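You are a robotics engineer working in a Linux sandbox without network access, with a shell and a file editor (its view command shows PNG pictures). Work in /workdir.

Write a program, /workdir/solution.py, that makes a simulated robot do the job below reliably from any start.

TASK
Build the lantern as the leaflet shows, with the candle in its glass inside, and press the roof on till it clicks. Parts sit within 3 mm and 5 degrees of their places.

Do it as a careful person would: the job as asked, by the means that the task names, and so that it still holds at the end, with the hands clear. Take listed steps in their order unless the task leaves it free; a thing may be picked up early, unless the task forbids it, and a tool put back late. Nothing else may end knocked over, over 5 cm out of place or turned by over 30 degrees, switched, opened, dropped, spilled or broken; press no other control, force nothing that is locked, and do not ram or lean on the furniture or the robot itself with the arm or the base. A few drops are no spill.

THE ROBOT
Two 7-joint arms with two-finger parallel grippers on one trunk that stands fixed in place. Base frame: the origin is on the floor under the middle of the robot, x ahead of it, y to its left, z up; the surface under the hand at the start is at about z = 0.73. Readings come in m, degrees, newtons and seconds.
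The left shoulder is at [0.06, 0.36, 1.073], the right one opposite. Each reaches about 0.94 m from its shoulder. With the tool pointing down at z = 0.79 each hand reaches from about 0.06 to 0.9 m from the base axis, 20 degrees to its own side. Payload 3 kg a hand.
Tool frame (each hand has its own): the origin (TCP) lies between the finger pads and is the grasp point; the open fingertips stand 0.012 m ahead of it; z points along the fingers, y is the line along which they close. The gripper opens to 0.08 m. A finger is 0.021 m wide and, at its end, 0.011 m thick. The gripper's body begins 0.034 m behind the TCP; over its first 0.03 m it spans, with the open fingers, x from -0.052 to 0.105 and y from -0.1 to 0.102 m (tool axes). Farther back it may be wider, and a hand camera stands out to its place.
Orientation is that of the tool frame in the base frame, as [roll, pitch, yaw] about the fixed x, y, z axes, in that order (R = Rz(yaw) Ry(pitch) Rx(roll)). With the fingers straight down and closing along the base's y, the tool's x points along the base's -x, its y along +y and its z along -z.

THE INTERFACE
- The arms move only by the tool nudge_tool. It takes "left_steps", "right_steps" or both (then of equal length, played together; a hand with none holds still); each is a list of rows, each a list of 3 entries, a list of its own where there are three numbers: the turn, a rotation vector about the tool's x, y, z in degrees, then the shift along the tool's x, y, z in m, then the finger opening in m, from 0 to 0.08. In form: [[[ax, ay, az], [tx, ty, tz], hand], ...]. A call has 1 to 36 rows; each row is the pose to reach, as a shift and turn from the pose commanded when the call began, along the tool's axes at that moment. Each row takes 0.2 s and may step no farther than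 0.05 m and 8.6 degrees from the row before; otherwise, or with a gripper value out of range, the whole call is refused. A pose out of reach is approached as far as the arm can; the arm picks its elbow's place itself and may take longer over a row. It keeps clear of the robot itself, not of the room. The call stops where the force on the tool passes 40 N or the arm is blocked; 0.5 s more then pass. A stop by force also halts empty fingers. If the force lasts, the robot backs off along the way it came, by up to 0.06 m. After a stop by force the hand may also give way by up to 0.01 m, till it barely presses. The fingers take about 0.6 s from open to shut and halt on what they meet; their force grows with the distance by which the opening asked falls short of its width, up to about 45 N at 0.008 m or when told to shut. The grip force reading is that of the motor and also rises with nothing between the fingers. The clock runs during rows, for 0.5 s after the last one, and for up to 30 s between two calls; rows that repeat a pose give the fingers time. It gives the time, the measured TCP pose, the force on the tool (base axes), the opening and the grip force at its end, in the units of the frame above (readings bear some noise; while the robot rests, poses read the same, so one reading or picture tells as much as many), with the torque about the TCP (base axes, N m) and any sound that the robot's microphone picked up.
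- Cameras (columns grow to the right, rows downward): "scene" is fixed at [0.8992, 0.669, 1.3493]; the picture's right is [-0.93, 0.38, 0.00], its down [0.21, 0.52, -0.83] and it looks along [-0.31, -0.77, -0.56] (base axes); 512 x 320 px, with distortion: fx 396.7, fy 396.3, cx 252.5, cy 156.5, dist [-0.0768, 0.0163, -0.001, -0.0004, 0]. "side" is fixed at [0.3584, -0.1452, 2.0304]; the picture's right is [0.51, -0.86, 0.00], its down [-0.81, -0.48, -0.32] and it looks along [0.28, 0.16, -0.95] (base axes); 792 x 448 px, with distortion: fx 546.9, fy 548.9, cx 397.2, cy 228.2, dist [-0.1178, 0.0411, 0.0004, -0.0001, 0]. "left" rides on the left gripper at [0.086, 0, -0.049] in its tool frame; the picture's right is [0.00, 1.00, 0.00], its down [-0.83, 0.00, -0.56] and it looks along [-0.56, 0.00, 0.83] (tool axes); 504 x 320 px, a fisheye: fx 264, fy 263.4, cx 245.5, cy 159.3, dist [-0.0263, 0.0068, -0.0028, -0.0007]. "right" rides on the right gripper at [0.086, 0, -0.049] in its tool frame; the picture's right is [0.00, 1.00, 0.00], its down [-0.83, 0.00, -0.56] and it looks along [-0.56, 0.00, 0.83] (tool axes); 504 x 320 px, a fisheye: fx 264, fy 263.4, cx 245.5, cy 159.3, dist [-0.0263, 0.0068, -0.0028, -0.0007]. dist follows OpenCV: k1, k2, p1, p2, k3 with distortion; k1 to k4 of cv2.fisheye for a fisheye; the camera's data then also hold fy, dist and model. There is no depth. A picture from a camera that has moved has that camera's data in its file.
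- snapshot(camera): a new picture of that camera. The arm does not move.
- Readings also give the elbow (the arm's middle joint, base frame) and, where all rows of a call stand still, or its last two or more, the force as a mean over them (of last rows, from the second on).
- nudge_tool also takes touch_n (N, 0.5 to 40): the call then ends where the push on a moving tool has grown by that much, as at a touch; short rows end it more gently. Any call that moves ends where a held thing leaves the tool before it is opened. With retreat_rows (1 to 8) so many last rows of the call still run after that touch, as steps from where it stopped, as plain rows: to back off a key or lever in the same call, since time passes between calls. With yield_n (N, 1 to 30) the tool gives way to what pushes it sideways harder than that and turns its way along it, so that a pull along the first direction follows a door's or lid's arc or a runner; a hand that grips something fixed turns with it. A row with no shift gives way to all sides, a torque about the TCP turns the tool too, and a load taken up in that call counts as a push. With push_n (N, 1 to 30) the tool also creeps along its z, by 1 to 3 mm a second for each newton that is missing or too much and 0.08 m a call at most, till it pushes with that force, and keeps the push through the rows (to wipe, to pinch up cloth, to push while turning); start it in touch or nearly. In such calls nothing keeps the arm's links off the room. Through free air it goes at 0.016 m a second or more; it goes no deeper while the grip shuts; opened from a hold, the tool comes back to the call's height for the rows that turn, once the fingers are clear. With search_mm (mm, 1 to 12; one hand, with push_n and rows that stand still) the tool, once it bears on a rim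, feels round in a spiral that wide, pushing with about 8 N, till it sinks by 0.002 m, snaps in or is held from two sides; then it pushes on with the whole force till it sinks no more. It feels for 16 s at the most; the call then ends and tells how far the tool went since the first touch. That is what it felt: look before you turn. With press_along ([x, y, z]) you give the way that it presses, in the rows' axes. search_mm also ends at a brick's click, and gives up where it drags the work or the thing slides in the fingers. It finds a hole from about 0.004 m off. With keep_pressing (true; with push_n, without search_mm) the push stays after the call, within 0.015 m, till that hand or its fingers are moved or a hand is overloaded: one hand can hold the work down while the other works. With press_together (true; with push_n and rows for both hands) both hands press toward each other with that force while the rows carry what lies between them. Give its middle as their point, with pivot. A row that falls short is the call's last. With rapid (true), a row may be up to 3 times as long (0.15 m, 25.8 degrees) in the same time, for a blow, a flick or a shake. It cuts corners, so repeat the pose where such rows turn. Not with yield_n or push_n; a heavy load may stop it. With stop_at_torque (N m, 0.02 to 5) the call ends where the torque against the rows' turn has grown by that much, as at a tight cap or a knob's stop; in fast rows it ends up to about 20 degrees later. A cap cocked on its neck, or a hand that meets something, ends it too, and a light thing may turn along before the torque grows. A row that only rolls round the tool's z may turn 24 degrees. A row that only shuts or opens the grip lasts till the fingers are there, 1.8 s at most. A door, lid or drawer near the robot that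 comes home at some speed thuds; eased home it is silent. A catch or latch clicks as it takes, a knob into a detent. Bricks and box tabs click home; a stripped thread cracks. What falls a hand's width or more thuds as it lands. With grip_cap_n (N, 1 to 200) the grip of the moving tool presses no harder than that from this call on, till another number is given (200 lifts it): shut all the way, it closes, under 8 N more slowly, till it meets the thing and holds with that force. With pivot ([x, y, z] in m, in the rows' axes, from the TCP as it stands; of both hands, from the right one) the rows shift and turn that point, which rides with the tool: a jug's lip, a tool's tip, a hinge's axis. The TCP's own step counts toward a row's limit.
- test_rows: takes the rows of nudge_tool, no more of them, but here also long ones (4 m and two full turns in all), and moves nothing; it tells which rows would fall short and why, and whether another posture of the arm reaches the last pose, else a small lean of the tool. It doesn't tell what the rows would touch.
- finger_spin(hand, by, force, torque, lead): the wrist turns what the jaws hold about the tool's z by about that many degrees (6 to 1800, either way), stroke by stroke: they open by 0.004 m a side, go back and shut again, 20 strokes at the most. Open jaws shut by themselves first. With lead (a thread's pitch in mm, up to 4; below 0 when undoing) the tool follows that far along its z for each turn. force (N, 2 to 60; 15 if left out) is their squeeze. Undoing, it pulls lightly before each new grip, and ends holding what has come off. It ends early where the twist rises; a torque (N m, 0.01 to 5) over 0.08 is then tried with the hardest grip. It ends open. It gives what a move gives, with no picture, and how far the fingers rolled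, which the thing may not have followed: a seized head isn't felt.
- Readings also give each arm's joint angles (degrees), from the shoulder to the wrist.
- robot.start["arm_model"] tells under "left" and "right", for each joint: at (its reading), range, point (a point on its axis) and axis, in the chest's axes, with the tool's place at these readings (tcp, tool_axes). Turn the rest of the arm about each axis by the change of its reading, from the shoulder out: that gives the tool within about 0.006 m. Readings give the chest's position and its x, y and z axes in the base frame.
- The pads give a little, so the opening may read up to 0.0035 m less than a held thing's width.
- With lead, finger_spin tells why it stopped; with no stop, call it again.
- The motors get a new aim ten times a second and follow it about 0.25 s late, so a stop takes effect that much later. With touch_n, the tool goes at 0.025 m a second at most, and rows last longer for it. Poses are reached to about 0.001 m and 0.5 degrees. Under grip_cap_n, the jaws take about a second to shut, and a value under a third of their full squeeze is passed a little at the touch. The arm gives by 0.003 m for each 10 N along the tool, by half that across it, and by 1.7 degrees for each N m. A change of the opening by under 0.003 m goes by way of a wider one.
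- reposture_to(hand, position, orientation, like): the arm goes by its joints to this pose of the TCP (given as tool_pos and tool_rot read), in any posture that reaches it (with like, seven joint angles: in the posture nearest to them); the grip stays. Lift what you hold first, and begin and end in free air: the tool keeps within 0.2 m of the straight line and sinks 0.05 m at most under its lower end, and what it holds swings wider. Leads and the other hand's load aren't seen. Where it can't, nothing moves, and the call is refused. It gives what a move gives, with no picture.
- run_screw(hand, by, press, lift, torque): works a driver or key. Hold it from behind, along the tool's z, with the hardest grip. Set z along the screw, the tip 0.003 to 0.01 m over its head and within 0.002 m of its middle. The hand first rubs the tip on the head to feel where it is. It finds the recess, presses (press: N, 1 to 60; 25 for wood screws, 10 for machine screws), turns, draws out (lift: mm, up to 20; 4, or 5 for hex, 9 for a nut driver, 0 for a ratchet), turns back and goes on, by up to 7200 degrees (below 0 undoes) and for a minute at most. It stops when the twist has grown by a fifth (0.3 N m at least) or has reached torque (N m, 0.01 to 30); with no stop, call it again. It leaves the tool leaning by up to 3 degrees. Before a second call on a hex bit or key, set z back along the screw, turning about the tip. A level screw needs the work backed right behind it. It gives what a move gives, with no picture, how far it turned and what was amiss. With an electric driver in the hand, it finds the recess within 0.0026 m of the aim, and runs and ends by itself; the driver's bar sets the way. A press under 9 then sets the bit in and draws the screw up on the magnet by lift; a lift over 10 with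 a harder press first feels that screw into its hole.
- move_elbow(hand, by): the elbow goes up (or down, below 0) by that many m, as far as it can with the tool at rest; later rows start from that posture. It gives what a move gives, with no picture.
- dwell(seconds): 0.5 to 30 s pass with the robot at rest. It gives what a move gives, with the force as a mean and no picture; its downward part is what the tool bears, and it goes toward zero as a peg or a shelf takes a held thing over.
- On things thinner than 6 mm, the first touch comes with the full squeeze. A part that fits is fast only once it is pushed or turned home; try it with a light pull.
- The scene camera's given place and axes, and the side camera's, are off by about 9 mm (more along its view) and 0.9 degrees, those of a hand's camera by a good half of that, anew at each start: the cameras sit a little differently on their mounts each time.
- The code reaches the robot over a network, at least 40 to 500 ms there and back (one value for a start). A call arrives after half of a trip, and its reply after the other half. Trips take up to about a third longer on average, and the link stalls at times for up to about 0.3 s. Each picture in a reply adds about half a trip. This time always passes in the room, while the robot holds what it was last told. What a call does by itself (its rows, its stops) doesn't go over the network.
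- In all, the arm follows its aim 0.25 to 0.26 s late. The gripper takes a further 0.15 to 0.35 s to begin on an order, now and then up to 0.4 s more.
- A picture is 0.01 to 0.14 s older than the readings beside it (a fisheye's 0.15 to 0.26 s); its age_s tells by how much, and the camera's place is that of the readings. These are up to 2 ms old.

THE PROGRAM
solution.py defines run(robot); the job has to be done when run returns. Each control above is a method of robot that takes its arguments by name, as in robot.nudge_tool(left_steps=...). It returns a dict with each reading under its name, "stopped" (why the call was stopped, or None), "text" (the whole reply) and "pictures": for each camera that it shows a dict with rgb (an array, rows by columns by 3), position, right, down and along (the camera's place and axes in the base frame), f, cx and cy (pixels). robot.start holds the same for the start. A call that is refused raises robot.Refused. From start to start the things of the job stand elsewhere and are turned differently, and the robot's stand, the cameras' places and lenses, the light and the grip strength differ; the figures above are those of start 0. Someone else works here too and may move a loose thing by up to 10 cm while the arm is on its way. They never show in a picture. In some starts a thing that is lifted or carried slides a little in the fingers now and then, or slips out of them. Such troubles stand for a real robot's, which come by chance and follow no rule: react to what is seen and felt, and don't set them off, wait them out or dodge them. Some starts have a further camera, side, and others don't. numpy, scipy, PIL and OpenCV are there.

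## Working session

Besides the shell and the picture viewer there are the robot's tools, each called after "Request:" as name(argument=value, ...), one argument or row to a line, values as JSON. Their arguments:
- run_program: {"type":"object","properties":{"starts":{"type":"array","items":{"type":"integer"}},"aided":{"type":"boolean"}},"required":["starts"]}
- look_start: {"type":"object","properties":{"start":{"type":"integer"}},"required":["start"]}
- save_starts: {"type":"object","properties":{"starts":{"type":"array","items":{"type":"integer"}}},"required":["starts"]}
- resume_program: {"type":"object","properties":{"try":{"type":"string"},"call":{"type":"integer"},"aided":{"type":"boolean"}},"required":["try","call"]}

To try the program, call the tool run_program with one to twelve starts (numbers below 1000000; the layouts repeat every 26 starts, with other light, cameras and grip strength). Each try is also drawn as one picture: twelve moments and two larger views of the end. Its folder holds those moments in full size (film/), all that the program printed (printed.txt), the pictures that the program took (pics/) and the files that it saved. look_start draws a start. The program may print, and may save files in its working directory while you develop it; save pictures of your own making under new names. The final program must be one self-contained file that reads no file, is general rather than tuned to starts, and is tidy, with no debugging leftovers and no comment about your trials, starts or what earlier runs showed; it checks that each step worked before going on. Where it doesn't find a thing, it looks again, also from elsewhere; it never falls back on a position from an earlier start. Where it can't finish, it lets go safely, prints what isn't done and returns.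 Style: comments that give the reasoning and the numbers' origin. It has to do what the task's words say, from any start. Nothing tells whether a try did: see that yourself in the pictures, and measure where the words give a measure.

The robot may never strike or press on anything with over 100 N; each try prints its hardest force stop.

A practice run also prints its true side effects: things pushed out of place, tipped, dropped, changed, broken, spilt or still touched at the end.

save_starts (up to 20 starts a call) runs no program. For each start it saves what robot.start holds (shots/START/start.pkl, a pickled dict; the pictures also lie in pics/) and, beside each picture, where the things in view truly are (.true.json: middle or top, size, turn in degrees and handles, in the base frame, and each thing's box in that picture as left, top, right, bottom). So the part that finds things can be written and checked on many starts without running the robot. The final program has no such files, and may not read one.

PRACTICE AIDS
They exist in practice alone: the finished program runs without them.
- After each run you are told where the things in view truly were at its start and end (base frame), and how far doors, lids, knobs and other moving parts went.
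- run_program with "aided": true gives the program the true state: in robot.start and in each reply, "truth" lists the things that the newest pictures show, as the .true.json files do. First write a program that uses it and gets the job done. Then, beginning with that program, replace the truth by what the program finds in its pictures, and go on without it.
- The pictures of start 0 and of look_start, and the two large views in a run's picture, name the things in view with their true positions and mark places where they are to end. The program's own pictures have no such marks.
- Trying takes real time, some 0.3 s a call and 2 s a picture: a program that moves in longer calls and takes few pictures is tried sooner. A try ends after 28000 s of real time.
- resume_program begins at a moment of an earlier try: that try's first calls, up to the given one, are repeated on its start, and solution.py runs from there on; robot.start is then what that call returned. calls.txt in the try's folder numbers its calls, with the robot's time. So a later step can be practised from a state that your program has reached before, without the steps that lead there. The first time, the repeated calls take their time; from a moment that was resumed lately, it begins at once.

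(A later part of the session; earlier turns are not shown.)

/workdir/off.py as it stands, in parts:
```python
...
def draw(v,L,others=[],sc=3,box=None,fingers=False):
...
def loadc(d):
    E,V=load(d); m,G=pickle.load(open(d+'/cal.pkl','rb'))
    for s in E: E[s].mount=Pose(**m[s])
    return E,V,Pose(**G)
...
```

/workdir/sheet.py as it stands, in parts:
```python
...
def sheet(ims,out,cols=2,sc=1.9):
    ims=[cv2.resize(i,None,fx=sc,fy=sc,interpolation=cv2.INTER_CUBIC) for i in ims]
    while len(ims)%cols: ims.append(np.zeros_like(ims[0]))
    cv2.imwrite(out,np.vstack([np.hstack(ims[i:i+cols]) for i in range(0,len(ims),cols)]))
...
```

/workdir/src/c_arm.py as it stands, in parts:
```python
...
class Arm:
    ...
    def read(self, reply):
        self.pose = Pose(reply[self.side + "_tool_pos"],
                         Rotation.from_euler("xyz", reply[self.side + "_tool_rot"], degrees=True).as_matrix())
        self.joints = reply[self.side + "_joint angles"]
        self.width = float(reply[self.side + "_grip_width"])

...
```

Request:
run_program(
  starts=[57,60,66,70],
  aided=true,
)

```text
start 57: the program ran to its end; ended at 2121 s after 919 calls; force stops 0; side effects: none; picture: runs/037_start57/film.png
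truly, at the start (base frame, m): amber votive glass middle [0.637, -0.32, 0.759], turned 177.0 degrees; striped votive candle middle [0.845, -0.25, 0.77], turned -1.0 degrees; lantern pane middle [0.715, 0.267, 0.783], turned 0.0 degrees; lantern pane middle [0.715, 0.167, 0.783], turned 0.0 degrees; lantern pane middle [0.715, 0.217, 0.783], turned 0.0 degrees; lantern pane middle [0.715, 0.117, 0.783], turned 0.0 degrees; lantern roof middle [0.823, 0.003, 0.77], turned 96.0 degrees; lantern frame middle [0.68, -0.02, 0.79], turned -90.0 degrees; lantern board middle [0.735, -0.02, 0.743], turned -90.0 degrees
truly, at the end (base frame, m): amber votive glass middle [0.637, -0.32, 0.759], turned 177.0 degrees; striped votive candle middle [0.845, -0.25, 0.77], turned -1.0 degrees; lantern pane middle [0.641, -0.021, 0.795], turned -90.0 degrees; lantern pane middle [0.733, -0.022, 0.783], turned 90.0 degrees; lantern pane middle [0.719, -0.02, 0.795], turned 90.0 degrees; lantern pane middle [0.715, 0.115, 0.783], turned 0.0 degrees; lantern roof middle [0.823, 0.003, 0.77], turned 96.0 degrees; lantern frame middle [0.68, -0.02, 0.79], turned -90.0 degrees
ed [717.1,169.6,800.3]y0.0t0.0 16 normal z 0.27
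  > 140 insert red[717.1,181.6,757.4]y-0.2t15.6 left s8.9 pick y-90 l29 put y-0 [719.0,-20.0,780.5]y89.9t0.0 
  @ 188 Looking again: the red pane does not seem to sit in its place
  fallen green [732.8,-22.8,783.3]y0.0t0.0 7 normal z 0.12
  @ 260 Looking again: no hand can get at the red pane
  fallen green [733.1,-21.6,783.8]y0.0t0.0 8 normal z 0.13
  fallen green [733.1,-21.6,783.8]y0.0t0.0 8 normal z 0.13
  DROP 350 4
  @ 350 Looking again: the part has slipped from the left hand
  fallen red [715.6,222.8,758.7]y0.0t0.0 89 normal z 1.0
  fallen green [733.2,-21.6,783.2]y0.0t0.0 8 normal z 0.13
  > 423 insert red[715.8,267.3,758.1]y-0.9t89.2 left s4.8 pick y90 l36 put y0 [640.9,-19.9,780.4]y90.0t0.0 
  @ 484 Looking again: the red pane does not seem to sit in its place
  unwind 487 left [ 33.  18.   0. 114.   0.  22. 112.] [ 99.  43. -69. 122.  -9.  -0.  62.] [ 627.  -22. 1000.]
  unwind 504 left [ -4.  -3.   0. 156.   0.  27.   6.] [ 10.  -3. -12. 156.  -2.  26.  -0.] [460. 370. 880.]
  fallen green [733.5,-21.9,780.4]y0.0t0.0 7 normal z 0.12
  fallen green [733.5,-21.9,780.4]y0.0t0.0 7 normal z 0.12
  > 560 slide_frame 
  @ 560 Looking again: no hand can get at the green pane
  fallen green [733.3,-21.6,783.8]y0.0t0.0 8 normal z 0.14
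  > 610 slide_frame 
  @ 610 Looking again: no hand can get at the green pane
  unwind 630 left [ -2.  -3.   0. 156.   0.  27.  -0.] [  6.  -3.  -8. 156.  -0.  27.  -1.] [461. 370. 880.]
  fallen green [732.7,-21.8,783.6]y0.0t0.0 7 normal z 0.12
  > 662 slide_frame 
  @ 662 Looking again: no hand can get at the green pane
  fallen green [733.2,-21.8,783.7]y0.0t0.0 7 normal z 0.13
  > 712 slide_frame 
  @ 712 Looking again: no hand can get at the green pane
  fallen green [732.9,-21.8,783.3]y0.0t0.0 7 normal z 0.13
  > 762 slide_frame 
  @ 762 Looking again: no hand can get at the green pane
  unwind 782 left [ -2.  -3.   0. 156.   0.  27.   1.] [  4.  -3.  -5. 156.  -1.  27.  -1.] [461. 370. 880.]
  fallen green [733.0,-21.7,783.2]y0.0t0.0 8 normal z 0.13
  > 814 slide_frame 
  @ 814 Looking again: no hand can get at the green pane
  fallen green [733.1,-21.9,783.7]y0.0t0.0 8 normal z 0.13
  > 864 slide_frame 
  @ 864 Looking again: no hand can get at the green pane
  fallen green [733.1,-21.6,783.3]y0.0t0.0 8 normal z 0.13
  > 914 slide_frame 
  @ 914 Looking again: no hand can get at the green pane
Not in place: green pane, green pane, glass, candle, roof
t 2120.8 cpu 1257

start 60: the program ran to its end; ended at 2305 s after 1172 calls; force stops 0; side effects: none; picture: runs/037_start60/film.png
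truly, at the start (base frame, m): amber votive glass middle [0.682, -0.337, 0.759], turned -70.0 degrees; striped votive candle middle [0.865, -0.047, 0.77], turned -113.0 degrees; lantern pane middle [0.715, 0.267, 0.783], turned 0.0 degrees; lantern pane middle [0.715, 0.167, 0.783], turned 0.0 degrees; lantern pane middle [0.715, 0.217, 0.783], turned 0.0 degrees; lantern pane middle [0.715, 0.117, 0.783], turned 0.0 degrees; lantern roof middle [0.839, -0.204, 0.77], turned -89.0 degrees; lantern frame middle [0.68, -0.02, 0.79], turned -90.0 degrees
truly, at the end (base frame, m): amber votive glass middle [0.682, -0.337, 0.759], turned -71.0 degrees; striped votive candle middle [0.865, -0.047, 0.77], turned -113.0 degrees; lantern pane middle [0.718, -0.021, 0.795], turned -90.0 degrees; lantern pane middle [0.68, 0.018, 0.795], turned 180.0 degrees; lantern pane middle [0.64, -0.02, 0.795], turned 90.0 degrees; lantern pane middle [0.679, -0.059, 0.795], turned 0.0 degrees; lantern roof middle [0.839, -0.204, 0.77], turned -89.0 degrees; lantern frame middle [0.679, -0.02, 0.79], turned -90.0 degrees; lantern board middle [0.735, -0.02, 0.743], turned -90.0 degrees; lantern leaflet middle [1.018, 0.034, 0.863], turned -92.0 degrees
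  27.   3.] [ -0.  -3.  -1. 156.  -0.  27.  -1.] [ 460. -370.  880.]
  fallen red [672.7,68.4,752.1]y0.0t0.0 74 normal z 0.96
  > 350 slide_frame 
  > 350 slide_frame right s4.5 pick y0 l0 put y-0 [-26.0,-15.0,0.0]y0.0t0.0
  > 365 set_aside red[666.7,26.0,740.2]y172.6t74.5 right s-0.1 pick y82 l31 put y-10 [656.2,-222.3,740.5]y80.0t90.0
  unwind 396 right [ -2.  -3.   0. 156.   0.  27.   1.] [  4.  -3.  -6. 156.  -1.  27.  -1.] [ 460. -370.  880.]
  > 441 insert red[653.3,-221.5,740.6]y79.5t90.0 right s9.6 pick y170 l35 put y1 [622.6,-47.8,780.6]y90.7t0.0 
  @ 494 Looking again: the red pane does not seem to sit in its place
  unwind 499 right [  1.  -3.   0. 156.   0.  27. -10.] [  2.  -3.  -3. 156.  -0.  27.  -1.] [ 460. -370.  880.]
  > 544 slide_frame 
  > 544 slide_frame left s14.1 pick y-89 l0 put y-90 [18.5,28.0,-0.0]y0.0t0.0
  ! 584 heard: thud
  DROP 584 5
  @ 584 Looking again: the part has slipped from the left hand
  unwind 601 left [ -2.  -3.   0. 157.   0.  27.   1.] [  5.  -3.  -7. 156.  -1.  27.  -0.] [460. 370. 880.]
  fallen green [714.4,147.4,796.5]y0.0t0.0 35 normal z 0.57
  > 634 insert green[714.2,122.0,759.9]y0.4t34.8 left s5.9 pick y1 l35 put y0 [679.6,-58.8,750.6]y0.2t0.0 
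  @ 652 Looking again: the part is not firmly in the left hand
  fallen green [714.6,147.3,796.5]y0.0t0.0 34 normal z 0.57
  > 702 insert green[714.3,122.2,759.8]y0.5t34.4 right s4.5 pick y90 l21 put y90 [679.3,-58.9,780.6]y0.1t0.0 
  @ 757 Looking again: the green pane does not seem to sit in its place
  unwind 764 right [ -1.  -3.   0. 156.   0.  26.  -3.] [ -6.  -3.   5. 156.   1.  26.  -2.] [ 460. -370.  880.]
  ! 869 heard: thud
  DROP 869 6
  @ 869 Looking again: the part has slipped from the left hand
  fallen green [709.0,84.9,755.8]y0.0t0.0 70 normal z 0.94
  > 917 insert green[707.2,43.2,740.5]y178.6t69.9 left s12.6 pick y-92 l15 put y90 [679.3,18.6,780.5]y-0.4t0.0 
  @ 1000 Looking again: the green pane does not go in
  fallen green [708.2,87.2,756.4]y0.0t0.0 69 normal z 0.93
  > 1062 insert green[706.4,45.8,740.3]y178.6t68.8 left s12.7 pick y-92 l14 put y90 [679.1,18.5,780.5]y-0.4t0.0 
  ! 1072 stopped in row 3 (left hand): the held thing left the tool; the commanded pose is now the measured one
  @ 1072 Looking again: the part has slipped from the left hand
  fallen green [707.8,90.9,757.9]y0.0t0.0 67 normal z 0.92
  > 1124 insert green[706.1,50.0,740.4]y178.8t66.9 left s12.9 pick y-92 l12 put y90 [679.3,18.4,780.5]y-0.4t0.0 
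enough
t 2304.8 cpu 830

start 66: the program ran to its end; ended at 1512 s after 788 calls; force stops 1, the hardest at 40 N; side effects: none; picture: runs/037_start66/film.png
truly, at the start (base frame, m): amber votive glass middle [0.613, -0.382, 0.759], turned 53.0 degrees; striped votive candle middle [0.841, -0.229, 0.77], turned 109.0 degrees; lantern pane middle [0.715, 0.217, 0.783], turned 0.0 degrees; lantern pane middle [0.715, 0.117, 0.783], turned 0.0 degrees; lantern pane middle [0.715, 0.167, 0.783], turned 0.0 degrees; lantern pane middle [0.715, 0.067, 0.783], turned 0.0 degrees; lantern roof middle [0.802, -0.344, 0.77], turned -147.0 degrees; lantern frame middle [0.68, -0.07, 0.79], turned -90.0 degrees; lantern board middle [0.735, -0.07, 0.743], turned -90.0 degrees
truly, at the end (base frame, m): amber votive glass middle [0.613, -0.382, 0.759], turned 53.0 degrees; striped votive candle middle [0.841, -0.229, 0.77], turned 109.0 degrees; lantern pane middle [0.641, -0.071, 0.795], turned -90.0 degrees; lantern pane middle [0.679, -0.032, 0.795], turned 0.0 degrees; lantern pane middle [0.719, -0.07, 0.795], turned 90.0 degrees; lantern pane middle [0.68, -0.11, 0.795], turned 0.0 degrees; lantern roof middle [0.802, -0.344, 0.77], turned -146.0 degrees; lantern frame middle [0.68, -0.071, 0.79], turned -90.0 degrees; lantern board middle [0.735, -0.07, 0.743], turned -90.0 degrees; lantern leaflet middle [1.011, -0.025, 0.863], turned -88.0 degrees
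slipped from the left hand
  fallen red [781.4,-14.3,740.4]y0.0t0.0 90 normal z 1.0
  > 139 slide_frame right s4.8 pick y-0 l0 put y-0 [-21.0,-36.4,0.0]y0.0t0.0
  > 152 set_aside red[776.6,-58.6,740.2]y174.4t89.7 right s0.9 pick y84 l15 put y-30 [708.5,-282.2,740.5]y-120.0t90.0
  unwind 174 right [ -2.  -3.   0. 156.   0.  27.  -0.] [  2.  -3.  -4. 156.  -0.  27.  -2.] [ 460. -370.  880.]
  unwind 189 left [ -2.  -3.   0. 156.   0.  27.  -1.] [  2.  -3.  -4. 156.  -0.  27.  -1.] [460. 370. 880.]
  > 221 insert red[631.2,-236.2,740.4]y59.0t89.9 right s10.5 pick y-31 l35 put y0 [698.6,-106.9,780.5]y90.1t0.0 
  ! 240 stopped in row 7 (right hand): the held thing left the tool; the commanded pose is now the measured one
  @ 240 Looking again: the part has slipped from the right hand
  fallen red [681.3,-266.7,740.5]y0.0t0.0 90 normal z 1.0
  > 314 slide_frame right s15.0 pick y0 l0 put y-0 [21.0,36.4,-0.0]y0.0t0.0
  > 337 set_aside red[719.2,-290.1,740.4]y-121.1t89.9 right s7.1 pick y-32 l1 put y50 [683.6,-255.9,740.5]y-40.0t90.0
  ! 349 heard: thud
  ! 349 stopped in row 12 (right hand): the held thing left the tool; the commanded pose is now the measured one
  @ 349 Looking again: the part has slipped from the right hand
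  fallen red [659.8,-230.7,740.4]y0.0t0.0 90 normal z 1.0
  > 397 set_aside red[616.9,-242.4,740.6]y105.1t90.2 right s5.9 pick y15 l15 put y-10 [641.2,-252.3,740.5]y80.0t90.0
  ! 411 stopped in row 4 (right hand): the force on the tool passed its limit at 40 N (the readings are from after the
  ! 414 stopped in row 3 (right hand): the held thing left the tool; the commanded pose is now the measured one
  @ 414 Looking again: the part has slipped from the right hand
  fallen red [659.9,-229.8,740.3]y0.0t0.0 90 normal z 1.0
  > 462 insert red[702.9,-218.4,740.3]y-75.0t89.9 right s5.8 pick y-165 l35 put y1 [718.6,-70.3,780.5]y90.6t0.0 
  unwind 525 right [  1.  -3.   0. 156.   0.  28. -10.] [ -5.  -3.   4. 156.   0.  27.  -2.] [ 459. -370.  880.]
  ! 536 heard: thud
  DROP 536 5
  @ 536 Looking again: the part has slipped from the left hand
  fallen red [710.1,162.1,759.1]y0.0t0.0 90 normal z 1.0
  > 584 insert red[710.0,117.6,758.9]y-179.5t89.7 left s7.1 pick y-90 l35 put y-179 [640.4,-71.1,780.5]y90.6t0.0 
  ! 657 heard: thud
  DROP 657 12
  @ 657 Looking again: the part has slipped from the left hand
  unwind 674 left [ -2.  -3.   0. 156.   0.  26.   0.] [  9.  -3. -11. 156.  -1.  26.  -0.] [460. 370. 880.]
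  no drop
enough
t 1511.7 cpu 723

start 70: the program ran to its end; ended at 1016 s after 445 calls; force stops 0; side effects: lantern pane0 broken; picture: runs/037_start70/film.png
truly, at the start (base frame, m): amber votive glass middle [0.709, 0.182, 0.759], turned 110.0 degrees; striped votive candle middle [0.76, -0.058, 0.77], turned -116.0 degrees; lantern pane middle [0.815, 0.367, 0.783], turned 0.0 degrees; lantern pane middle [0.815, 0.267, 0.783], turned 0.0 degrees; lantern pane middle [0.815, 0.317, 0.783], turned 0.0 degrees; lantern pane middle [0.815, 0.217, 0.783], turned 0.0 degrees; lantern roof middle [0.857, -0.051, 0.77], turned 79.0 degrees; lantern frame middle [0.78, 0.08, 0.79], turned -90.0 degrees
truly, at the end (base frame, m): amber votive glass middle [0.709, 0.182, 0.759], turned 110.0 degrees; striped votive candle middle [0.76, -0.058, 0.77], turned -116.0 degrees; lantern pane middle [10.485, 8.514, -60.039], turned -90.0 degrees; lantern pane middle [0.815, 0.267, 0.783], turned 0.0 degrees; lantern pane middle [0.819, 0.08, 0.795], turned -90.0 degrees; lantern pane middle [0.815, 0.215, 0.783], turned 0.0 degrees; lantern roof middle [0.857, -0.051, 0.77], turned 79.0 degrees; door middle [0.1, -0.572, 0.999], turned to 0.0 degrees (shut 0.0, open 100.0); lantern frame middle [0.78, 0.08, 0.79], turned -90.0 degrees
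truly, parts that move: door turns from 0 (shut) to 100 (open) degrees: 0 at the start, 0 to 0 on the way, 0 at the end
  ! 83 heard: thud
  DROP 83 5
  @ 83 Looking again: the part has slipped from the left hand
  unwind 100 left [ -2.  -2.   0. 156.   0.  27.  -1.] [  3.  -3.  -4. 156.  -1.  27.  -1.] [460. 370. 880.]
  unwind 115 right [ -2.  -2.   0. 156.   0.  26.  -0.] [  3.  -3.  -5. 156.  -0.  27.  -1.] [ 460. -370.  880.]
  fallen red [812.1,347.1,794.5]y0.0t0.0 33 normal z 0.54
  > 159 insert red[812.1,322.9,757.1]y-179.6t32.9 left s5.8 pick y-90 l12 put y-180 [818.7,79.7,780.5]y90.0t0.0 
  ! 231 heard: crash
  DROP 231 12
  @ 231 Looking again: the part has slipped from the left hand
  @ 259 Looking again: the red pane is not to be seen
  @ 285 Looking again: the red pane is not to be seen
  unwind 300 left [ -2.  -3.   0. 156.   0.  27.  -0.] [  6.  -3.  -8. 156.  -1.  27.  -1.] [460. 370. 880.]
  @ 313 Looking again: the red pane is not to be seen
  @ 339 Looking again: the red pane is not to be seen
  @ 364 Looking again: the red pane is not to be seen
  unwind 380 left [ -2.  -3.   0. 156.   0.  27.   1.] [  5.  -3.  -7. 156.  -2.  27.  -0.] [460. 370. 880.]
  @ 413 Looking again: the red pane is not to be seen
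  unwind 445 right [ -2.  -3.   0. 156.   0.  27.   0.] [  5.  -3.  -6. 156.  -1.  27.  -1.] [ 460. -370.  880.]
  @ 445 Looking again: the red pane is not to be seen
Not in place: red pane, green pane, green pane, glass, candle, roof
t 1014.1 cpu 675
```

```bash
cd /workdir; cat > seg.py <<'EOF'
import sys,re
run,a,b=sys.argv[1],int(sys.argv[2]),int(sys.argv[3]); on=False
for l in open(f'runs/{run}/trace.txt'):
    m=re.match(r' +(\d+) [lr] ',l)
    if m: on=a<=int(m[1])<=b
    if on and not l.startswith('    test') and 'ELBOW' not in l:
        l=re.sub(r' J \[.*?\] E \[.*?\]','',l.rstrip()); l=re.sub(r'\s+',' ',l); l=re.sub(r'\([\d., ]+\) ','',l); print(l[:int(sys.argv[4]) if len(sys.argv)>4 else 190])
EOF
python seg.py 037_start70 228 232; echo; python seg.py 037_start57 146 188
```

```text
 228 l 392.6 [815.8 370.1 810.2] F [-0.8, -0.3, 0.0] w 0.0307 0.1
 229 l 394.4 [815.6 366.9 809.8] F [0.1, -5.5, 0.4] w 0.0023 31.8 pane[815,366,784]y0t1
 230 l 395.6 [816.3 370.3 832.5] F [-0.6, -0.8, -0.6] w 0.0023 32.1 pane[816,370,806]y-1t0
 231 l 399.5 [780.3 236.9 943.9] F [-1.4, -0.2, -0.2] w 0.0123 0.1 ['heard: crash'] pane[10485,8514,-60039]y-90t152 pane[815,215,783]y0t0
SETBACK the part has slipped from the left hand
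== let_go 399.5
== release 399.5
 232 l 401.5 [780.3 236.9 943.9] F [0.1, 0.0, 0.2] w 0.0247 0.1

 147 l 287.5 [717. 189.7 864. ] F [-0.4, -0.3, 0.0] w 0.08 0.0
 148 l 289.5 [717. 176.8 841.7] F [0.4, -0.2, 0.0] w 0.08 0.0
 149 l 290.6 [717.4 178. 841.7] F [-0.6, -0.5, -0.3] w 0.08 0.0
 150 l 291.7 [717.3 177.4 842.6] F [0.7, -0.1, -0.3] w 0.08 0.1
 151 l 294.0 [716.5 171.3 831.4] F [0.2, -0.1, -1.0] w 0.08 0.0
 152 l 295.9 [716.5 171.3 831.7] F [0.3, 0.5, 0.2] w 0.0699 23.0 pane[716,162,784]y0t4
 153 l 297.2 [717.4 171.6 854. ] F [0.1, -0.1, -1.8] w 0.0699 22.7 pane[717,162,806]y0t4 pane[718,170,822]y0t16
 154 l 300.3 [707.6 75.6 951.2] F [-0.1, 0.0, -1.6] w 0.0699 22.8 pane[719,63,905]y45t4 pane[712,71,920]y45t8
 156 l 303.2 [699. -19.1 954.1] F [-0.2, -0.4, -1.3] w 0.07 23.2 pane[721,-20,910]y90t12 pane[709,-19,924]y90t0
 158 l 306.7 [698.7 -18.9 953.7] F [-0.2, -0.2, -1.2] w 0.0699 22.3
== line_up 306.7 red left s8.9 pick y-90 l29 put y-0 [719.0,-20.0,780.5]y89.9t0.0
 160 r 309.0 [ 503.1 -303.3 1064.2] F [-0.2, -0.5, 0.4] w 0.0799 0.1
 162 r 311.3 [ 517.5 -280.4 1124.4] F [0.0, 0.4, 0.6] w 0.0799 0.2
 163 r 312.6 [ 517.4 -280.8 1124.4] F [0.0, -1.0, 0.6] w 0.0799 0.1
 shot 30 right
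 165 r 315.1 [ 473.8 -348.5 941.8] F [0.4, 0.0, 0.4] w 0.0799 0.1
 167 r 317.4 [ 459.6 -370.3 879.4] F [-0.8, -0.1, 0.1] w 0.0799 0.1
 168 l 318.7 [698.8 -19. 953.9] F [0.6, 0.2, 0.0] w 0.0699 23.0
 shot 31 left
 fit red 2 [709.5,-19.2,880.4]y89.8t0.2 -> [709.5,-19.1,879.6]y90.0t0.2 q0.93 err [0.3 0. 0.1] 0.1s
 fit red 2 [709.5,-19.2,880.4]y89.8t0.2 -> [709.5,-19.1,879.6]y90.0t0.2 q0.93 err [0.3 0. 0.1] 0.2s
 fit red 2 [709.5,-19.1,879.6]y90.0t0.2 -> [709.5,-19.1,879.6]y89.9t0.2 q0.93 err [0.3 0. 0.1] 0.2s
 fit frame 2 [680.0,-19.9,739.0]y-0.1t0.0 -> [679.9,-19.8,739.0]y0.1t0.0 q0.95 err [-0.1 0.2 -0. ] 0.6s
 170 l 322.3 [707.8 -19.3 921.4] F [0.0, 0.0, -0.6] w 0.0699 23.0 pane[730,-20,877]y90t12 pane[718,-19,891]y90t0
 171 l 323.4 [708.4 -20.4 920.2] F [0.0, 0.3, -1.5] w 0.0699 22.8 pane[730,-21,876]y90t12 pane[719,-21,890]y90t0
 172 l 324.5 [707.9 -19.9 920.1] F [0.0, 0.7, -1.1] w 0.0699 23.0 pane[730,-20,876]y90t11 pane[718,-20,890]y90t1
 173 l 325.6 [708. -20. 920.2] F [0.4, -0.7, -2.1] w 0.0699 22.5
 174 l 329.9 [709.4 -19.4 855.3] F [2.3, -1.1, 1.1] w 0.07 22.9 pane[735,-20,812]y90t17 pane[719,-19,825]y90t0
== release 329.9
 175 l 332.2 [709. -19.7 855. ] F [-0.5, 0.3, -0.2] w 0.0801 0.0 pane[733,-22,783]y90t7 pane[719,-20,795]y90t0
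 176 l 333.7 [709.3 -19.2 904.7] F [0.3, 0.3, -0.2] w 0.0801 0.0
 177 l 334.7 [708.9 -19.3 904.7] F [-1.0, -0.1, -0.6] w 0.0801 0.1
 179 r 337.1 [ 461.4 -256.5 1090. ] F [0.7, -0.3, 0.6] w 0.0799 0.0
 181 r 339.2 [ 461.7 -236.9 1124.3] F [0.1, -0.7, 0.5] w 0.0799 0.1
 182 r 340.5 [ 461.8 -237.1 1124.1] F [0.0, -0.7, 0.4] w 0.0799 0.0
 shot 32 right
 184 r 343.1 [ 459.6 -351.5 914.7] F [0.2, 0.3, -0.1] w 0.0799 0.1
 186 r 345.2 [ 459.4 -370.6 880. ] F [-1.1, -0.5, 0.5] w 0.0799 0.1
 187 l 346.5 [709.1 -19.3 904.7] F [-0.3, 0.1, 0.3] w 0.0801 0.0
 shot 33 left
 fit frame 2 [679.9,-19.8,739.0]y0.1t0.0 -> [679.6,-20.2,739.0]y0.5t0.0 q0.89 err [-0.4 -0.2 -0. ] 0.6s
 fit red 2 [718.6,-19.9,750.5]y90.5t0.0 -> [720.5,-20.0,748.2]y90.7t4.3 q0.73 err [ 4.8 -0.2 -2.4] 0.1s
SETBACK the red pane does not seem to sit in its place
== let_go 346.5
== survey 346.5 2
```

```bash
cd /workdir && python seg.py 037_start66 228 240; echo;  python seg.py 037_start66 341 349; echo; python seg.py 037_start66 402 414; echo; python seg.py 037_start60 922 968 | grep -v "^ shot\| r [0-9]"
```

```text
 228 r 441.4 [ 727.3 -292.7 801.1] F [0.1, 0.1, 0.4] w 0.0797 0.1
 230 r 443.5 [ 727.2 -292.8 800.6] F [0.0, -0.2, -0.1] w 0.0797 0.1
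 shot 43 right
 fit red 1 [631.2,-236.2,740.4]y59.0t89.9 -> [631.0,-236.2,740.4]y59.0t90.0 q0.93 err [0.3 0.2 0.4] 0.1s
== grip 443.5
 232 r 445.5 [ 715.1 -285.6 781.5] F [-0.7, -0.4, -0.3] w 0.0797 0.0
 233 r 446.5 [ 714.9 -285.6 780.5] F [1.1, -0.2, 0.5] w 0.0797 0.0
 234 r 447.5 [ 714.9 -285.6 780.5] F [0.2, -0.3, 0.4] w 0.0797 0.0
 235 r 448.5 [ 714.3 -285.3 781.2] F [0.3, -0.7, -0.4] w 0.0797 0.0
 236 r 450.3 [ 701.2 -278.1 759.9] F [0.1, 0.5, 0.0] w 0.0797 0.0
 237 r 452.0 [ 697.9 -276. 754.9] F [-0.8, -1.4, 0.8] w 0.0797 0.1 ["stopped in row 5 (right hand): the force on the tool changed by as much as was asked; the commanded pose now lies on the 
 238 r 453.8 [ 698. -276. 754.9] F [0.0, 0.2, 0.1] w 0.0694 42.9
 239 r 455.0 [ 698. -276.8 776.6] F [0.6, -0.7, -1.0] w 0.0694 43.2 pane[669,-260,762]y-121t90
 240 r 457.0 [ 697.8 -275.6 885. ] F [-0.2, -0.3, 1.9] w 0.0 28.9 ['stopped in row 7 (right hand): the held thing left the tool; the commanded pose is now the measured one'] pane[681,-267,74
SETBACK the part has slipped from the right hand
== let_go 457.0
== release 457.0

 342 r 675.4 [ 687. -269.5 780.6] F [0.3, -0.1, -0.5] w 0.0798 0.1
 343 r 676.4 [ 686.8 -269.4 781.7] F [-0.3, 0.0, -0.4] w 0.0798 0.0
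 344 r 678.2 [ 686.9 -270. 755.1] F [0.7, 0.3, -1.2] w 0.0798 0.1
 345 r 679.2 [ 686.2 -269.8 755.2] F [-0.5, 0.2, 0.0] w 0.0798 0.1
 346 r 680.7 [ 685.8 -269.7 751.7] F [-0.7, -0.3, -0.1] w 0.0798 0.0 ["stopped in row 4 (right hand): the force on the tool changed by as much as was asked; the commanded pose now lies on th
 347 r 682.5 [ 685.9 -269.6 751.8] F [-0.2, 0.0, -0.1] w 0.0695 43.3
 348 r 683.7 [ 686.1 -268.8 774.3] F [0.2, -0.9, -0.6] w 0.0695 43.3 pane[682,-266,763]y-122t90
 349 r 687.3 [ 671.3 -278.9 887.5] F [0.1, 0.1, -0.8] w 0.0145 0.1 ['heard: thud', 'stopped in row 12 (right hand): the held thing left the tool; the commanded pose is now the measured one']
SETBACK the part has slipped from the right hand
== let_go 687.3
== release 687.3

 402 r 812.8 [ 652.5 -232.4 806.8] F [-0.8, 0.2, 0.5] w 0.0796 0.0
 404 r 814.9 [ 652.3 -232.6 806.3] F [0.0, 0.4, 0.1] w 0.0796 0.1
 shot 74 right
 fit red 1 [616.9,-242.4,740.6]y105.1t90.2 -> [617.5,-242.5,740.0]y105.1t89.9 q0.96 err [0.4 0.2 0.1] 0.1s
== grip 814.9
 406 r 816.9 [ 658.9 -230.4 783.3] F [-0.3, 0.3, 0.2] w 0.0796 0.2
 407 r 817.9 [ 659.8 -230.9 782.8] F [-0.6, 0.1, 0.0] w 0.0796 0.1
 408 r 818.9 [ 659.2 -231.2 783.4] F [0.2, -0.1, -0.2] w 0.0796 0.1
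 409 r 820.8 [ 665.4 -229.9 757.9] F [0.0, 0.2, 0.3] w 0.0796 0.0
 410 r 821.8 [ 665.7 -229.3 757.7] F [0.3, -0.5, 0.5] w 0.0796 0.0
 411 r 823.1 [ 666.8 -228.3 753.7] F [0.5, 0.0, -0.4] w 0.0796 0.0 ['stopped in row 4 (right hand): the force on the tool passed its limit at 40 N (the readings are from after the stop); the
 412 r 824.9 [ 666.9 -228.2 753.8] F [0.7, 0.7, 0.2] w 0.0692 43.3 pane[660,-230,741]y-75t90
 413 r 826.1 [ 666.5 -228.4 774.9] F [0.1, -1.1, 0.6] w 0.0707 0.0 pane[660,-230,749]y-75t91
 414 r 827.3 [ 666.7 -228.5 805.6] F [-0.7, 0.2, 0.6] w 0.0 33.7 ['stopped in row 3 (right hand): the held thing left the tool; the commanded pose is now the measured one'] pane[660,-230,740
SETBACK the part has slipped from the right hand
== let_go 827.3
== release 827.3

 922 l 1838.3 [709.9 119.2 811.7] F [-0.1, 0.1, -0.4] w 0.0798 0.0
 923 l 1839.4 [710.6 120.4 811.7] F [-0.2, 0.1, 0.8] w 0.0798 0.0
 924 l 1840.5 [711. 119.7 811.7] F [-0.1, -0.3, 0.3] w 0.0798 0.1
 925 l 1842.5 [710.3 113.2 786.9] F [0.3, 0.3, -0.8] w 0.0798 0.1
 926 l 1844.6 [710.8 109.7 775.7] F [0.4, -0.2, 0.2] w 0.0798 0.0
 927 l 1847.0 [710.8 109.7 775.7] F [-0.1, 0.2, -0.1] w 0.0696 21.5 pane[709,84,756]y-3t109
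 928 l 1848.3 [710.5 109.6 797.7] F [0.5, -0.6, -0.5] w 0.0696 21.1 pane[709,84,778]y-3t109
 929 l 1852.1 [703.2 92.7 950. ] F [-0.2, -0.2, -0.9] w 0.0696 21.1 pane[715,79,924]y41t126
 931 l 1855.0 [696.1 74.8 951.1] F [0.3, -0.8, -0.8] w 0.0696 21.7 pane[706,74,920]y85t143
 933 l 1857.8 [688.4 58.2 952.2] F [-0.9, 1.0, 1.0] w 0.0696 20.7 pane[689,58,920]y128t160
 935 l 1860.8 [679.9 40.9 952.7] F [0.2, -0.1, -0.1] w 0.0696 21.6 pane[679,32,922]y172t176
 937 l 1862.9 [679.1 38.2 953.4] F [1.1, -0.2, -0.1] w 0.0696 21.0 pane[679,28,922]y179t179
== line_up 1862.9 green left s12.6 pick y-92 l15 put y90 [679.3,18.6,780.5]y-0.4t0.0
 947 l 1874.7 [678.8 38. 953.2] F [-0.5, -0.3, -0.3] w 0.0696 20.7
 fit green 2 [678.7,27.8,878.3]y-0.4t0.0 -> [677.9,24.4,877.2]y-0.9t2.1 q0.76 err [-0.8 -2. -0.3] 0.1s
 fit green 2 [678.7,27.8,878.3]y-0.4t0.0 -> [678.3,24.4,877.2]y-0.9t2.1 q0.76 err [-0.6 -2. -0.3] 0.1s
 fit green 2 [678.3,24.4,877.2]y-0.9t2.1 -> [678.5,29.1,877.1]y-0.9t1.0 q0.70 err [-0.5 0.4 -0.4] 0.1s
 fit frame 2 [679.0,-20.4,739.0]y-0.4t0.0 -> [678.9,-20.0,739.0]y-0.3t0.0 q0.93 err [-0.1 0. 0. ] 0.5s
 949 l 1878.0 [678.5 29.3 922.7] F [0.8, -0.7, -0.4] w 0.0696 20.9 pane[679,21,892]y180t177
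 950 l 1879.2 [679.4 29.9 922.3] F [-0.6, 0.0, 0.3] w 0.0696 20.9 pane[680,21,891]y180t177
 951 l 1880.6 [679.6 29.9 917.1] F [0.0, 0.5, 1.2] w 0.0696 21.4 ["stopped in row 4 (left hand): the force on the tool changed by as much as was asked; the commanded pose now lies on the row
 952 l 1881.9 [679.3 29.7 947.4] F [-0.2, 0.1, -0.4] w 0.0696 21.6 pane[680,21,916]y180t177
== line_up 1881.9 green left s12.6 pick y-92 l15 put y90 [679.3,18.6,780.5]y-0.4t0.0
 962 l 1893.5 [679.3 30. 947.1] F [-0.9, 0.2, -0.3] w 0.0696 20.9
 fit green 2 [678.9,18.9,870.7]y-0.3t0.3 -> [679.0,19.2,871.1]y-0.2t0.1 q0.62 err [-0.9 -1.8 -0.4] 0.1s
 fit green 2 [678.9,18.9,870.7]y-0.3t0.3 -> [678.9,19.4,871.1]y-0.2t0.2 q0.60 err [-0.9 -1.7 -0.4] 0.1s
 fit green 2 [678.9,19.4,871.1]y-0.2t0.2 -> [679.0,18.9,871.1]y-0.3t0.2 q0.72 err [-0.9 -1.9 -0.4] 0.1s
 fit frame 2 [678.9,-20.0,739.0]y-0.3t0.0 -> [679.0,-20.2,739.0]y-0.4t0.0 q0.95 err [ 0. -0.2 0. ] 0.6s
 964 l 1896.8 [678.9 29.4 922.2] F [0.2, 0.1, -0.2] w 0.0696 20.9 pane[679,21,891]y180t177
 965 l 1897.9 [678.9 29.4 922.3] F [1.0, -0.2, -1.4] w 0.0696 20.6
 966 l 1899.0 [678.9 29.4 922.1] F [-0.5, -1.1, -0.6] w 0.0696 21.0 pane[680,21,891]y179t177
 967 l 1900.2 [680. 29.9 921.6] F [0.3, 0.4, 0.5] w 0.0696 21.1 pane[681,21,890]y179t176
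 968 l 1901.3 [679.1 29.7 922.4] F [-0.8, 0.4, 0.3] w 0.0696 20.9
```

```bash
cd /workdir && grep -h -A22 "== line_up.* l[345][0-9] put\|== line_up.*put y[-0-9]* \[[0-9.,-]*,78[0-9]\.[0-9]\]" runs/037_start*/trace.txt | grep "fit \(red\|green\) 2 (2, 0.5" | cut -c1-170; grep -h -B1 "does not seem" runs/037_start*/trace.txt | grep fit | cut -c1-170; python seg.py 037_start60 937 962 | grep shot; cat > t22.py <<'EOF'
exec(open('off.py').read())
E,V,F=loadc(sys.argv[1]); ims=[]
for k in map(int,sys.argv[2:]):
    ims.append(draw(V[k],[('frame',F)],sc=2))
sheet(ims,'v/a.png',sc=0.8)
EOF
```

```text
   fit red 2 (2, 0.5, 5, 1, 4, 2) [709.5,-19.2,880.4]y89.8t0.2 -> [709.5,-19.1,879.6]y90.0t0.2 q0.93 err [0.3 0.  0.1] 0.1s
   fit red 2 (2, 0.5, 5, 1, 4, 2) [636.0,-19.0,874.9]y89.9t0.1 -> [638.3,-19.1,873.2]y89.5t1.6 q0.95 err [0.1 0.1 0.7] 0.1s
   fit red 2 (2, 0.5, 5, 1, 4, 2) [619.5,-47.9,875.1]y90.1t0.1 -> [620.3,-47.7,873.9]y90.3t1.1 q0.89 err [0.5 0.2 0.4] 0.2s
   fit green 2 (2, 0.5, 5, 1, 4, 2) [679.0,-67.8,877.8]y0.2t0.1 -> [679.4,-65.1,876.7]y-0.0t1.5 q0.91 err [0.2 0.8 0.2] 0.1s
   fit green 2 (2, 0.5, 5, 1, 4, 2) [678.7,27.8,878.3]y-0.4t0.0 -> [677.9,24.4,877.2]y-0.9t2.1 q0.76 err [-0.8 -2.  -0.3] 0.1s
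   fit green 2 (2, 0.5, 5, 1, 4, 2) [678.9,18.9,870.7]y-0.3t0.3 -> [679.0,19.2,871.1]y-0.2t0.1 q0.62 err [-0.9 -1.8 -0.4] 0.1s
   fit green 2 (2, 0.5, 5, 1, 4, 2) [678.9,18.9,870.6]y-0.2t0.2 -> [678.5,18.9,870.7]y-0.2t0.5 q0.77 err [-1.1 -2.  -0.8] 0.1s
   fit green 2 (2, 0.5, 5, 1, 4, 2) [680.6,19.1,870.7]y-0.2t0.1 -> [681.1,20.9,870.7]y-0.1t1.2 q0.60 err [-1.1 -1.  -0.8] 0.1s
   fit green 2 (2, 0.5, 5, 1, 4, 2) [679.6,29.4,878.2]y-0.5t0.2 -> [679.8,28.6,877.2]y-0.9t0.4 q0.73 err [-0.2 -0.1 -0.3] 0.2s
   fit red 2 (2, 0.5, 5, 1, 4, 2) [713.1,-70.3,872.5]y90.5t0.2 -> [714.1,-70.2,871.7]y90.4t0.7 q0.86 err [ 0.5 -0.4 -0.8] 0.2s
   fit red 2 (2, 0.5, 5, 1, 4, 2) [634.4,-70.3,873.5]y90.6t0.4 -> [634.4,-71.0,871.7]y90.0t0.5 q0.62 err [-0.2  0.1 -0.8] 0.1s
   fit red 2 (2, 0.5, 5, 1, 4, 2) [810.8,83.6,880.1]y90.5t0.2 -> [810.5,83.5,880.0]y90.5t0.2 q0.72 err [-0.6  0.4 -0.5] 0.1s
   fit red 2 (1.5, 1.5, 3, 2, 2, 2) [718.6,-19.9,750.5]y90.5t0.0 -> [720.5,-20.0,748.2]y90.7t4.3 q0.73 err [ 4.8 -0.2 -2.4] 0.1s
   fit red 2 (1.5, 1.5, 3, 2, 2, 2) [640.6,-19.6,750.4]y90.1t0.0 -> [642.6,-19.5,748.3]y90.1t4.3 q0.69 err [ 4.9  1.3 -2.3] 0.1s
   fit red 2 (1.5, 1.5, 3, 2, 2, 2) [622.5,-47.8,750.5]y90.5t0.0 -> [624.3,-47.9,749.1]y90.4t4.4 q0.62 err [ 4.7 -0.7 -1.6] 0.1s
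   fit green 2 (1.5, 1.5, 3, 2, 2, 2) [679.5,-59.2,750.5]y0.2t0.0 -> [679.6,-57.4,748.4]y0.1t4.4 q0.52 err [-0.6  5.  -2.2] 0.1s
 shot 156 right
 shot 157 left
 shot 158 right
 shot 159 left
```

```bash
cd /workdir; ls; wc -l src/*.py; cat mk.sh; cat src/a_head.py
```

```text
ana1.py
astcmp.py
base.py
colst.py
ed.py
elb.py
falls.py
ff.pkl
ff2.py
ff3.py
fitframe.py
geo.py
jt.py
lint.py
mk.sh
mkres.py
off.py
old
pics
plan_test.py
runs
seg.py
sheet.py
shots
shp.py
shp2.py
shp3.py
slides.py
solution.py
src
start0
t1.py
t10.py
t11.py
t12.py
t13.py
t14.py
t15.py
t16.py
t17.py
t18.py
t19.py
t2.py
t20.py
t21.py
t22.py
t3.py
t3s.py
t4.py
t5.py
t6.py
t7.py
t8.py
t9.py
tl.py
v
vw.py
vw2.py
wr.py
wr2.py
   88 src/a_head.py
   88 src/b_find.py
  244 src/b_see.py
  133 src/c_arm.py
  230 src/d_plan.py
  626 src/e_job.py
   64 src/z_dbg.py
   33 src/z_drop.py
    8 src/z_res.py
   28 src/z_tip.py
 1542 total
#!/bin/bash
cd /workdir; (cat src/a_head.py; for f in src/b_see.py src/b_find.py src/d_plan.py src/c_arm.py src/e_job.py; do echo; echo; cat $f; done; [ "$1" = final ] || { echo; echo; cat src/z_dbg.py; }) > solution.py; mkdir -p /tmp/imp; (cd /tmp/imp; python -c "import runpy;runpy.run_path(\"/workdir/solution.py\")"); wc -l solution.py
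"""Builds the lantern in the leaflet's order: the glass into the frame's brass ring, the candle into the glass, the two
red panes, the two green panes, and the roof, which is pressed on till it clicks.

Seeing    The parts' outlines are fitted to the edges in the hand cameras' pictures. The same fit, made on the frame,
          tells how these cameras really sit on their mounts.
Planning  Every grip on a part is rated by the room that it leaves round the hand. A part that no hand can put straight
          into the lantern is first set down in a better place.
Doing     Each part is measured in the fingers just above the lantern, goes in under a touch limit, and is looked at
          again once it sits. Whatever goes wrong raises Setback: the hands are emptied and the table is looked over anew.

Units are metres, degrees and newtons, and places are in the base frame, unless a comment says otherwise.
"""
import collections
import itertools
import math

import cv2
import numpy as np
from scipy.ndimage import gaussian_filter1d, map_coordinates
from scipy.spatial import ConvexHull, cKDTree
from scipy.spatial.distance import cdist
from scipy.spatial.transform import Rotation

# ---------------------------------------------------------------------------------------------------------- geometry

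UP = np.array([0.0, 0.0, 1.0])
MAT_Z = 0.739  # the parts stand on a mat, 9 mm above the table's top at 0.73
SIDE = {"left": 1.0, "right": -1.0}
OTHER = {"left": "right", "right": "left"}
SHOULDER = {side: np.array([0.06, 0.36 * sign, 1.073]) for side, sign in SIDE.items()}  # from the robot's description
# An idle hand waits in front of its own shoulder and short of the table, out of the other hand's way. At this height
# the upper arm stands upright, so the elbow stays in however the shoulder is twisted.
PARK = {side: np.array([0.46, 0.37 * sign, 0.88]) for side, sign in SIDE.items()}


def turn(axis, degrees):
    return Rotation.from_euler(axis, degrees, degrees=True).as_matrix()


def unit(v):
    return v / (np.linalg.norm(v, axis=-1, keepdims=True) + 1e-12)


def wrap(degrees, period=360.0):
    return (degrees + period / 2) % period - period / 2


class Pose:
    """A place p and axes R (as columns). In a @ b, b is given in a's frame."""

    def __init__(self, p=(0.0, 0.0, 0.0), R=None):
        self.p = np.array(p, float)
        self.R = np.eye(3) if R is None else R

    def __matmul__(self, other):
        return Pose(self.p + self.R @ other.p, self.R @ other.R)

    def inverse(self):
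        return Pose(-self.R.T @ self.p, self.R.T)

    def apply(self, points):
        return np.asarray(points) @ self.R.T + self.p

    def local(self, points):
        return (np.asarray(points) - self.p) @ self.R

    def raised(self, dz):
        return Pose(self.p + dz * UP, self.R)

    def at_height(self, z):
        return self.raised(z - self.p[2])

    @property
    def yaw(self):
        return math.degrees(math.atan2(self.R[1, 0] - self.R[0, 1], self.R[0, 0] + self.R[1, 1]))

    @property
    def tilt(self):
        return math.degrees(math.acos(np.clip(self.R[2, 2], -1, 1)))


def hand_axes(yaw, lean=0.0):
    """Tool axes with the fingers down, leaning about their closing line (at yaw 0, above 0 points them ahead)."""
    return turn("z", yaw) @ turn("y", -lean) @ np.diag([-1.0, 1.0, -1.0])


def hand_yaw(R):
    return np.degrees(np.arctan2(-R[..., 0, 1], R[..., 1, 1]))
```

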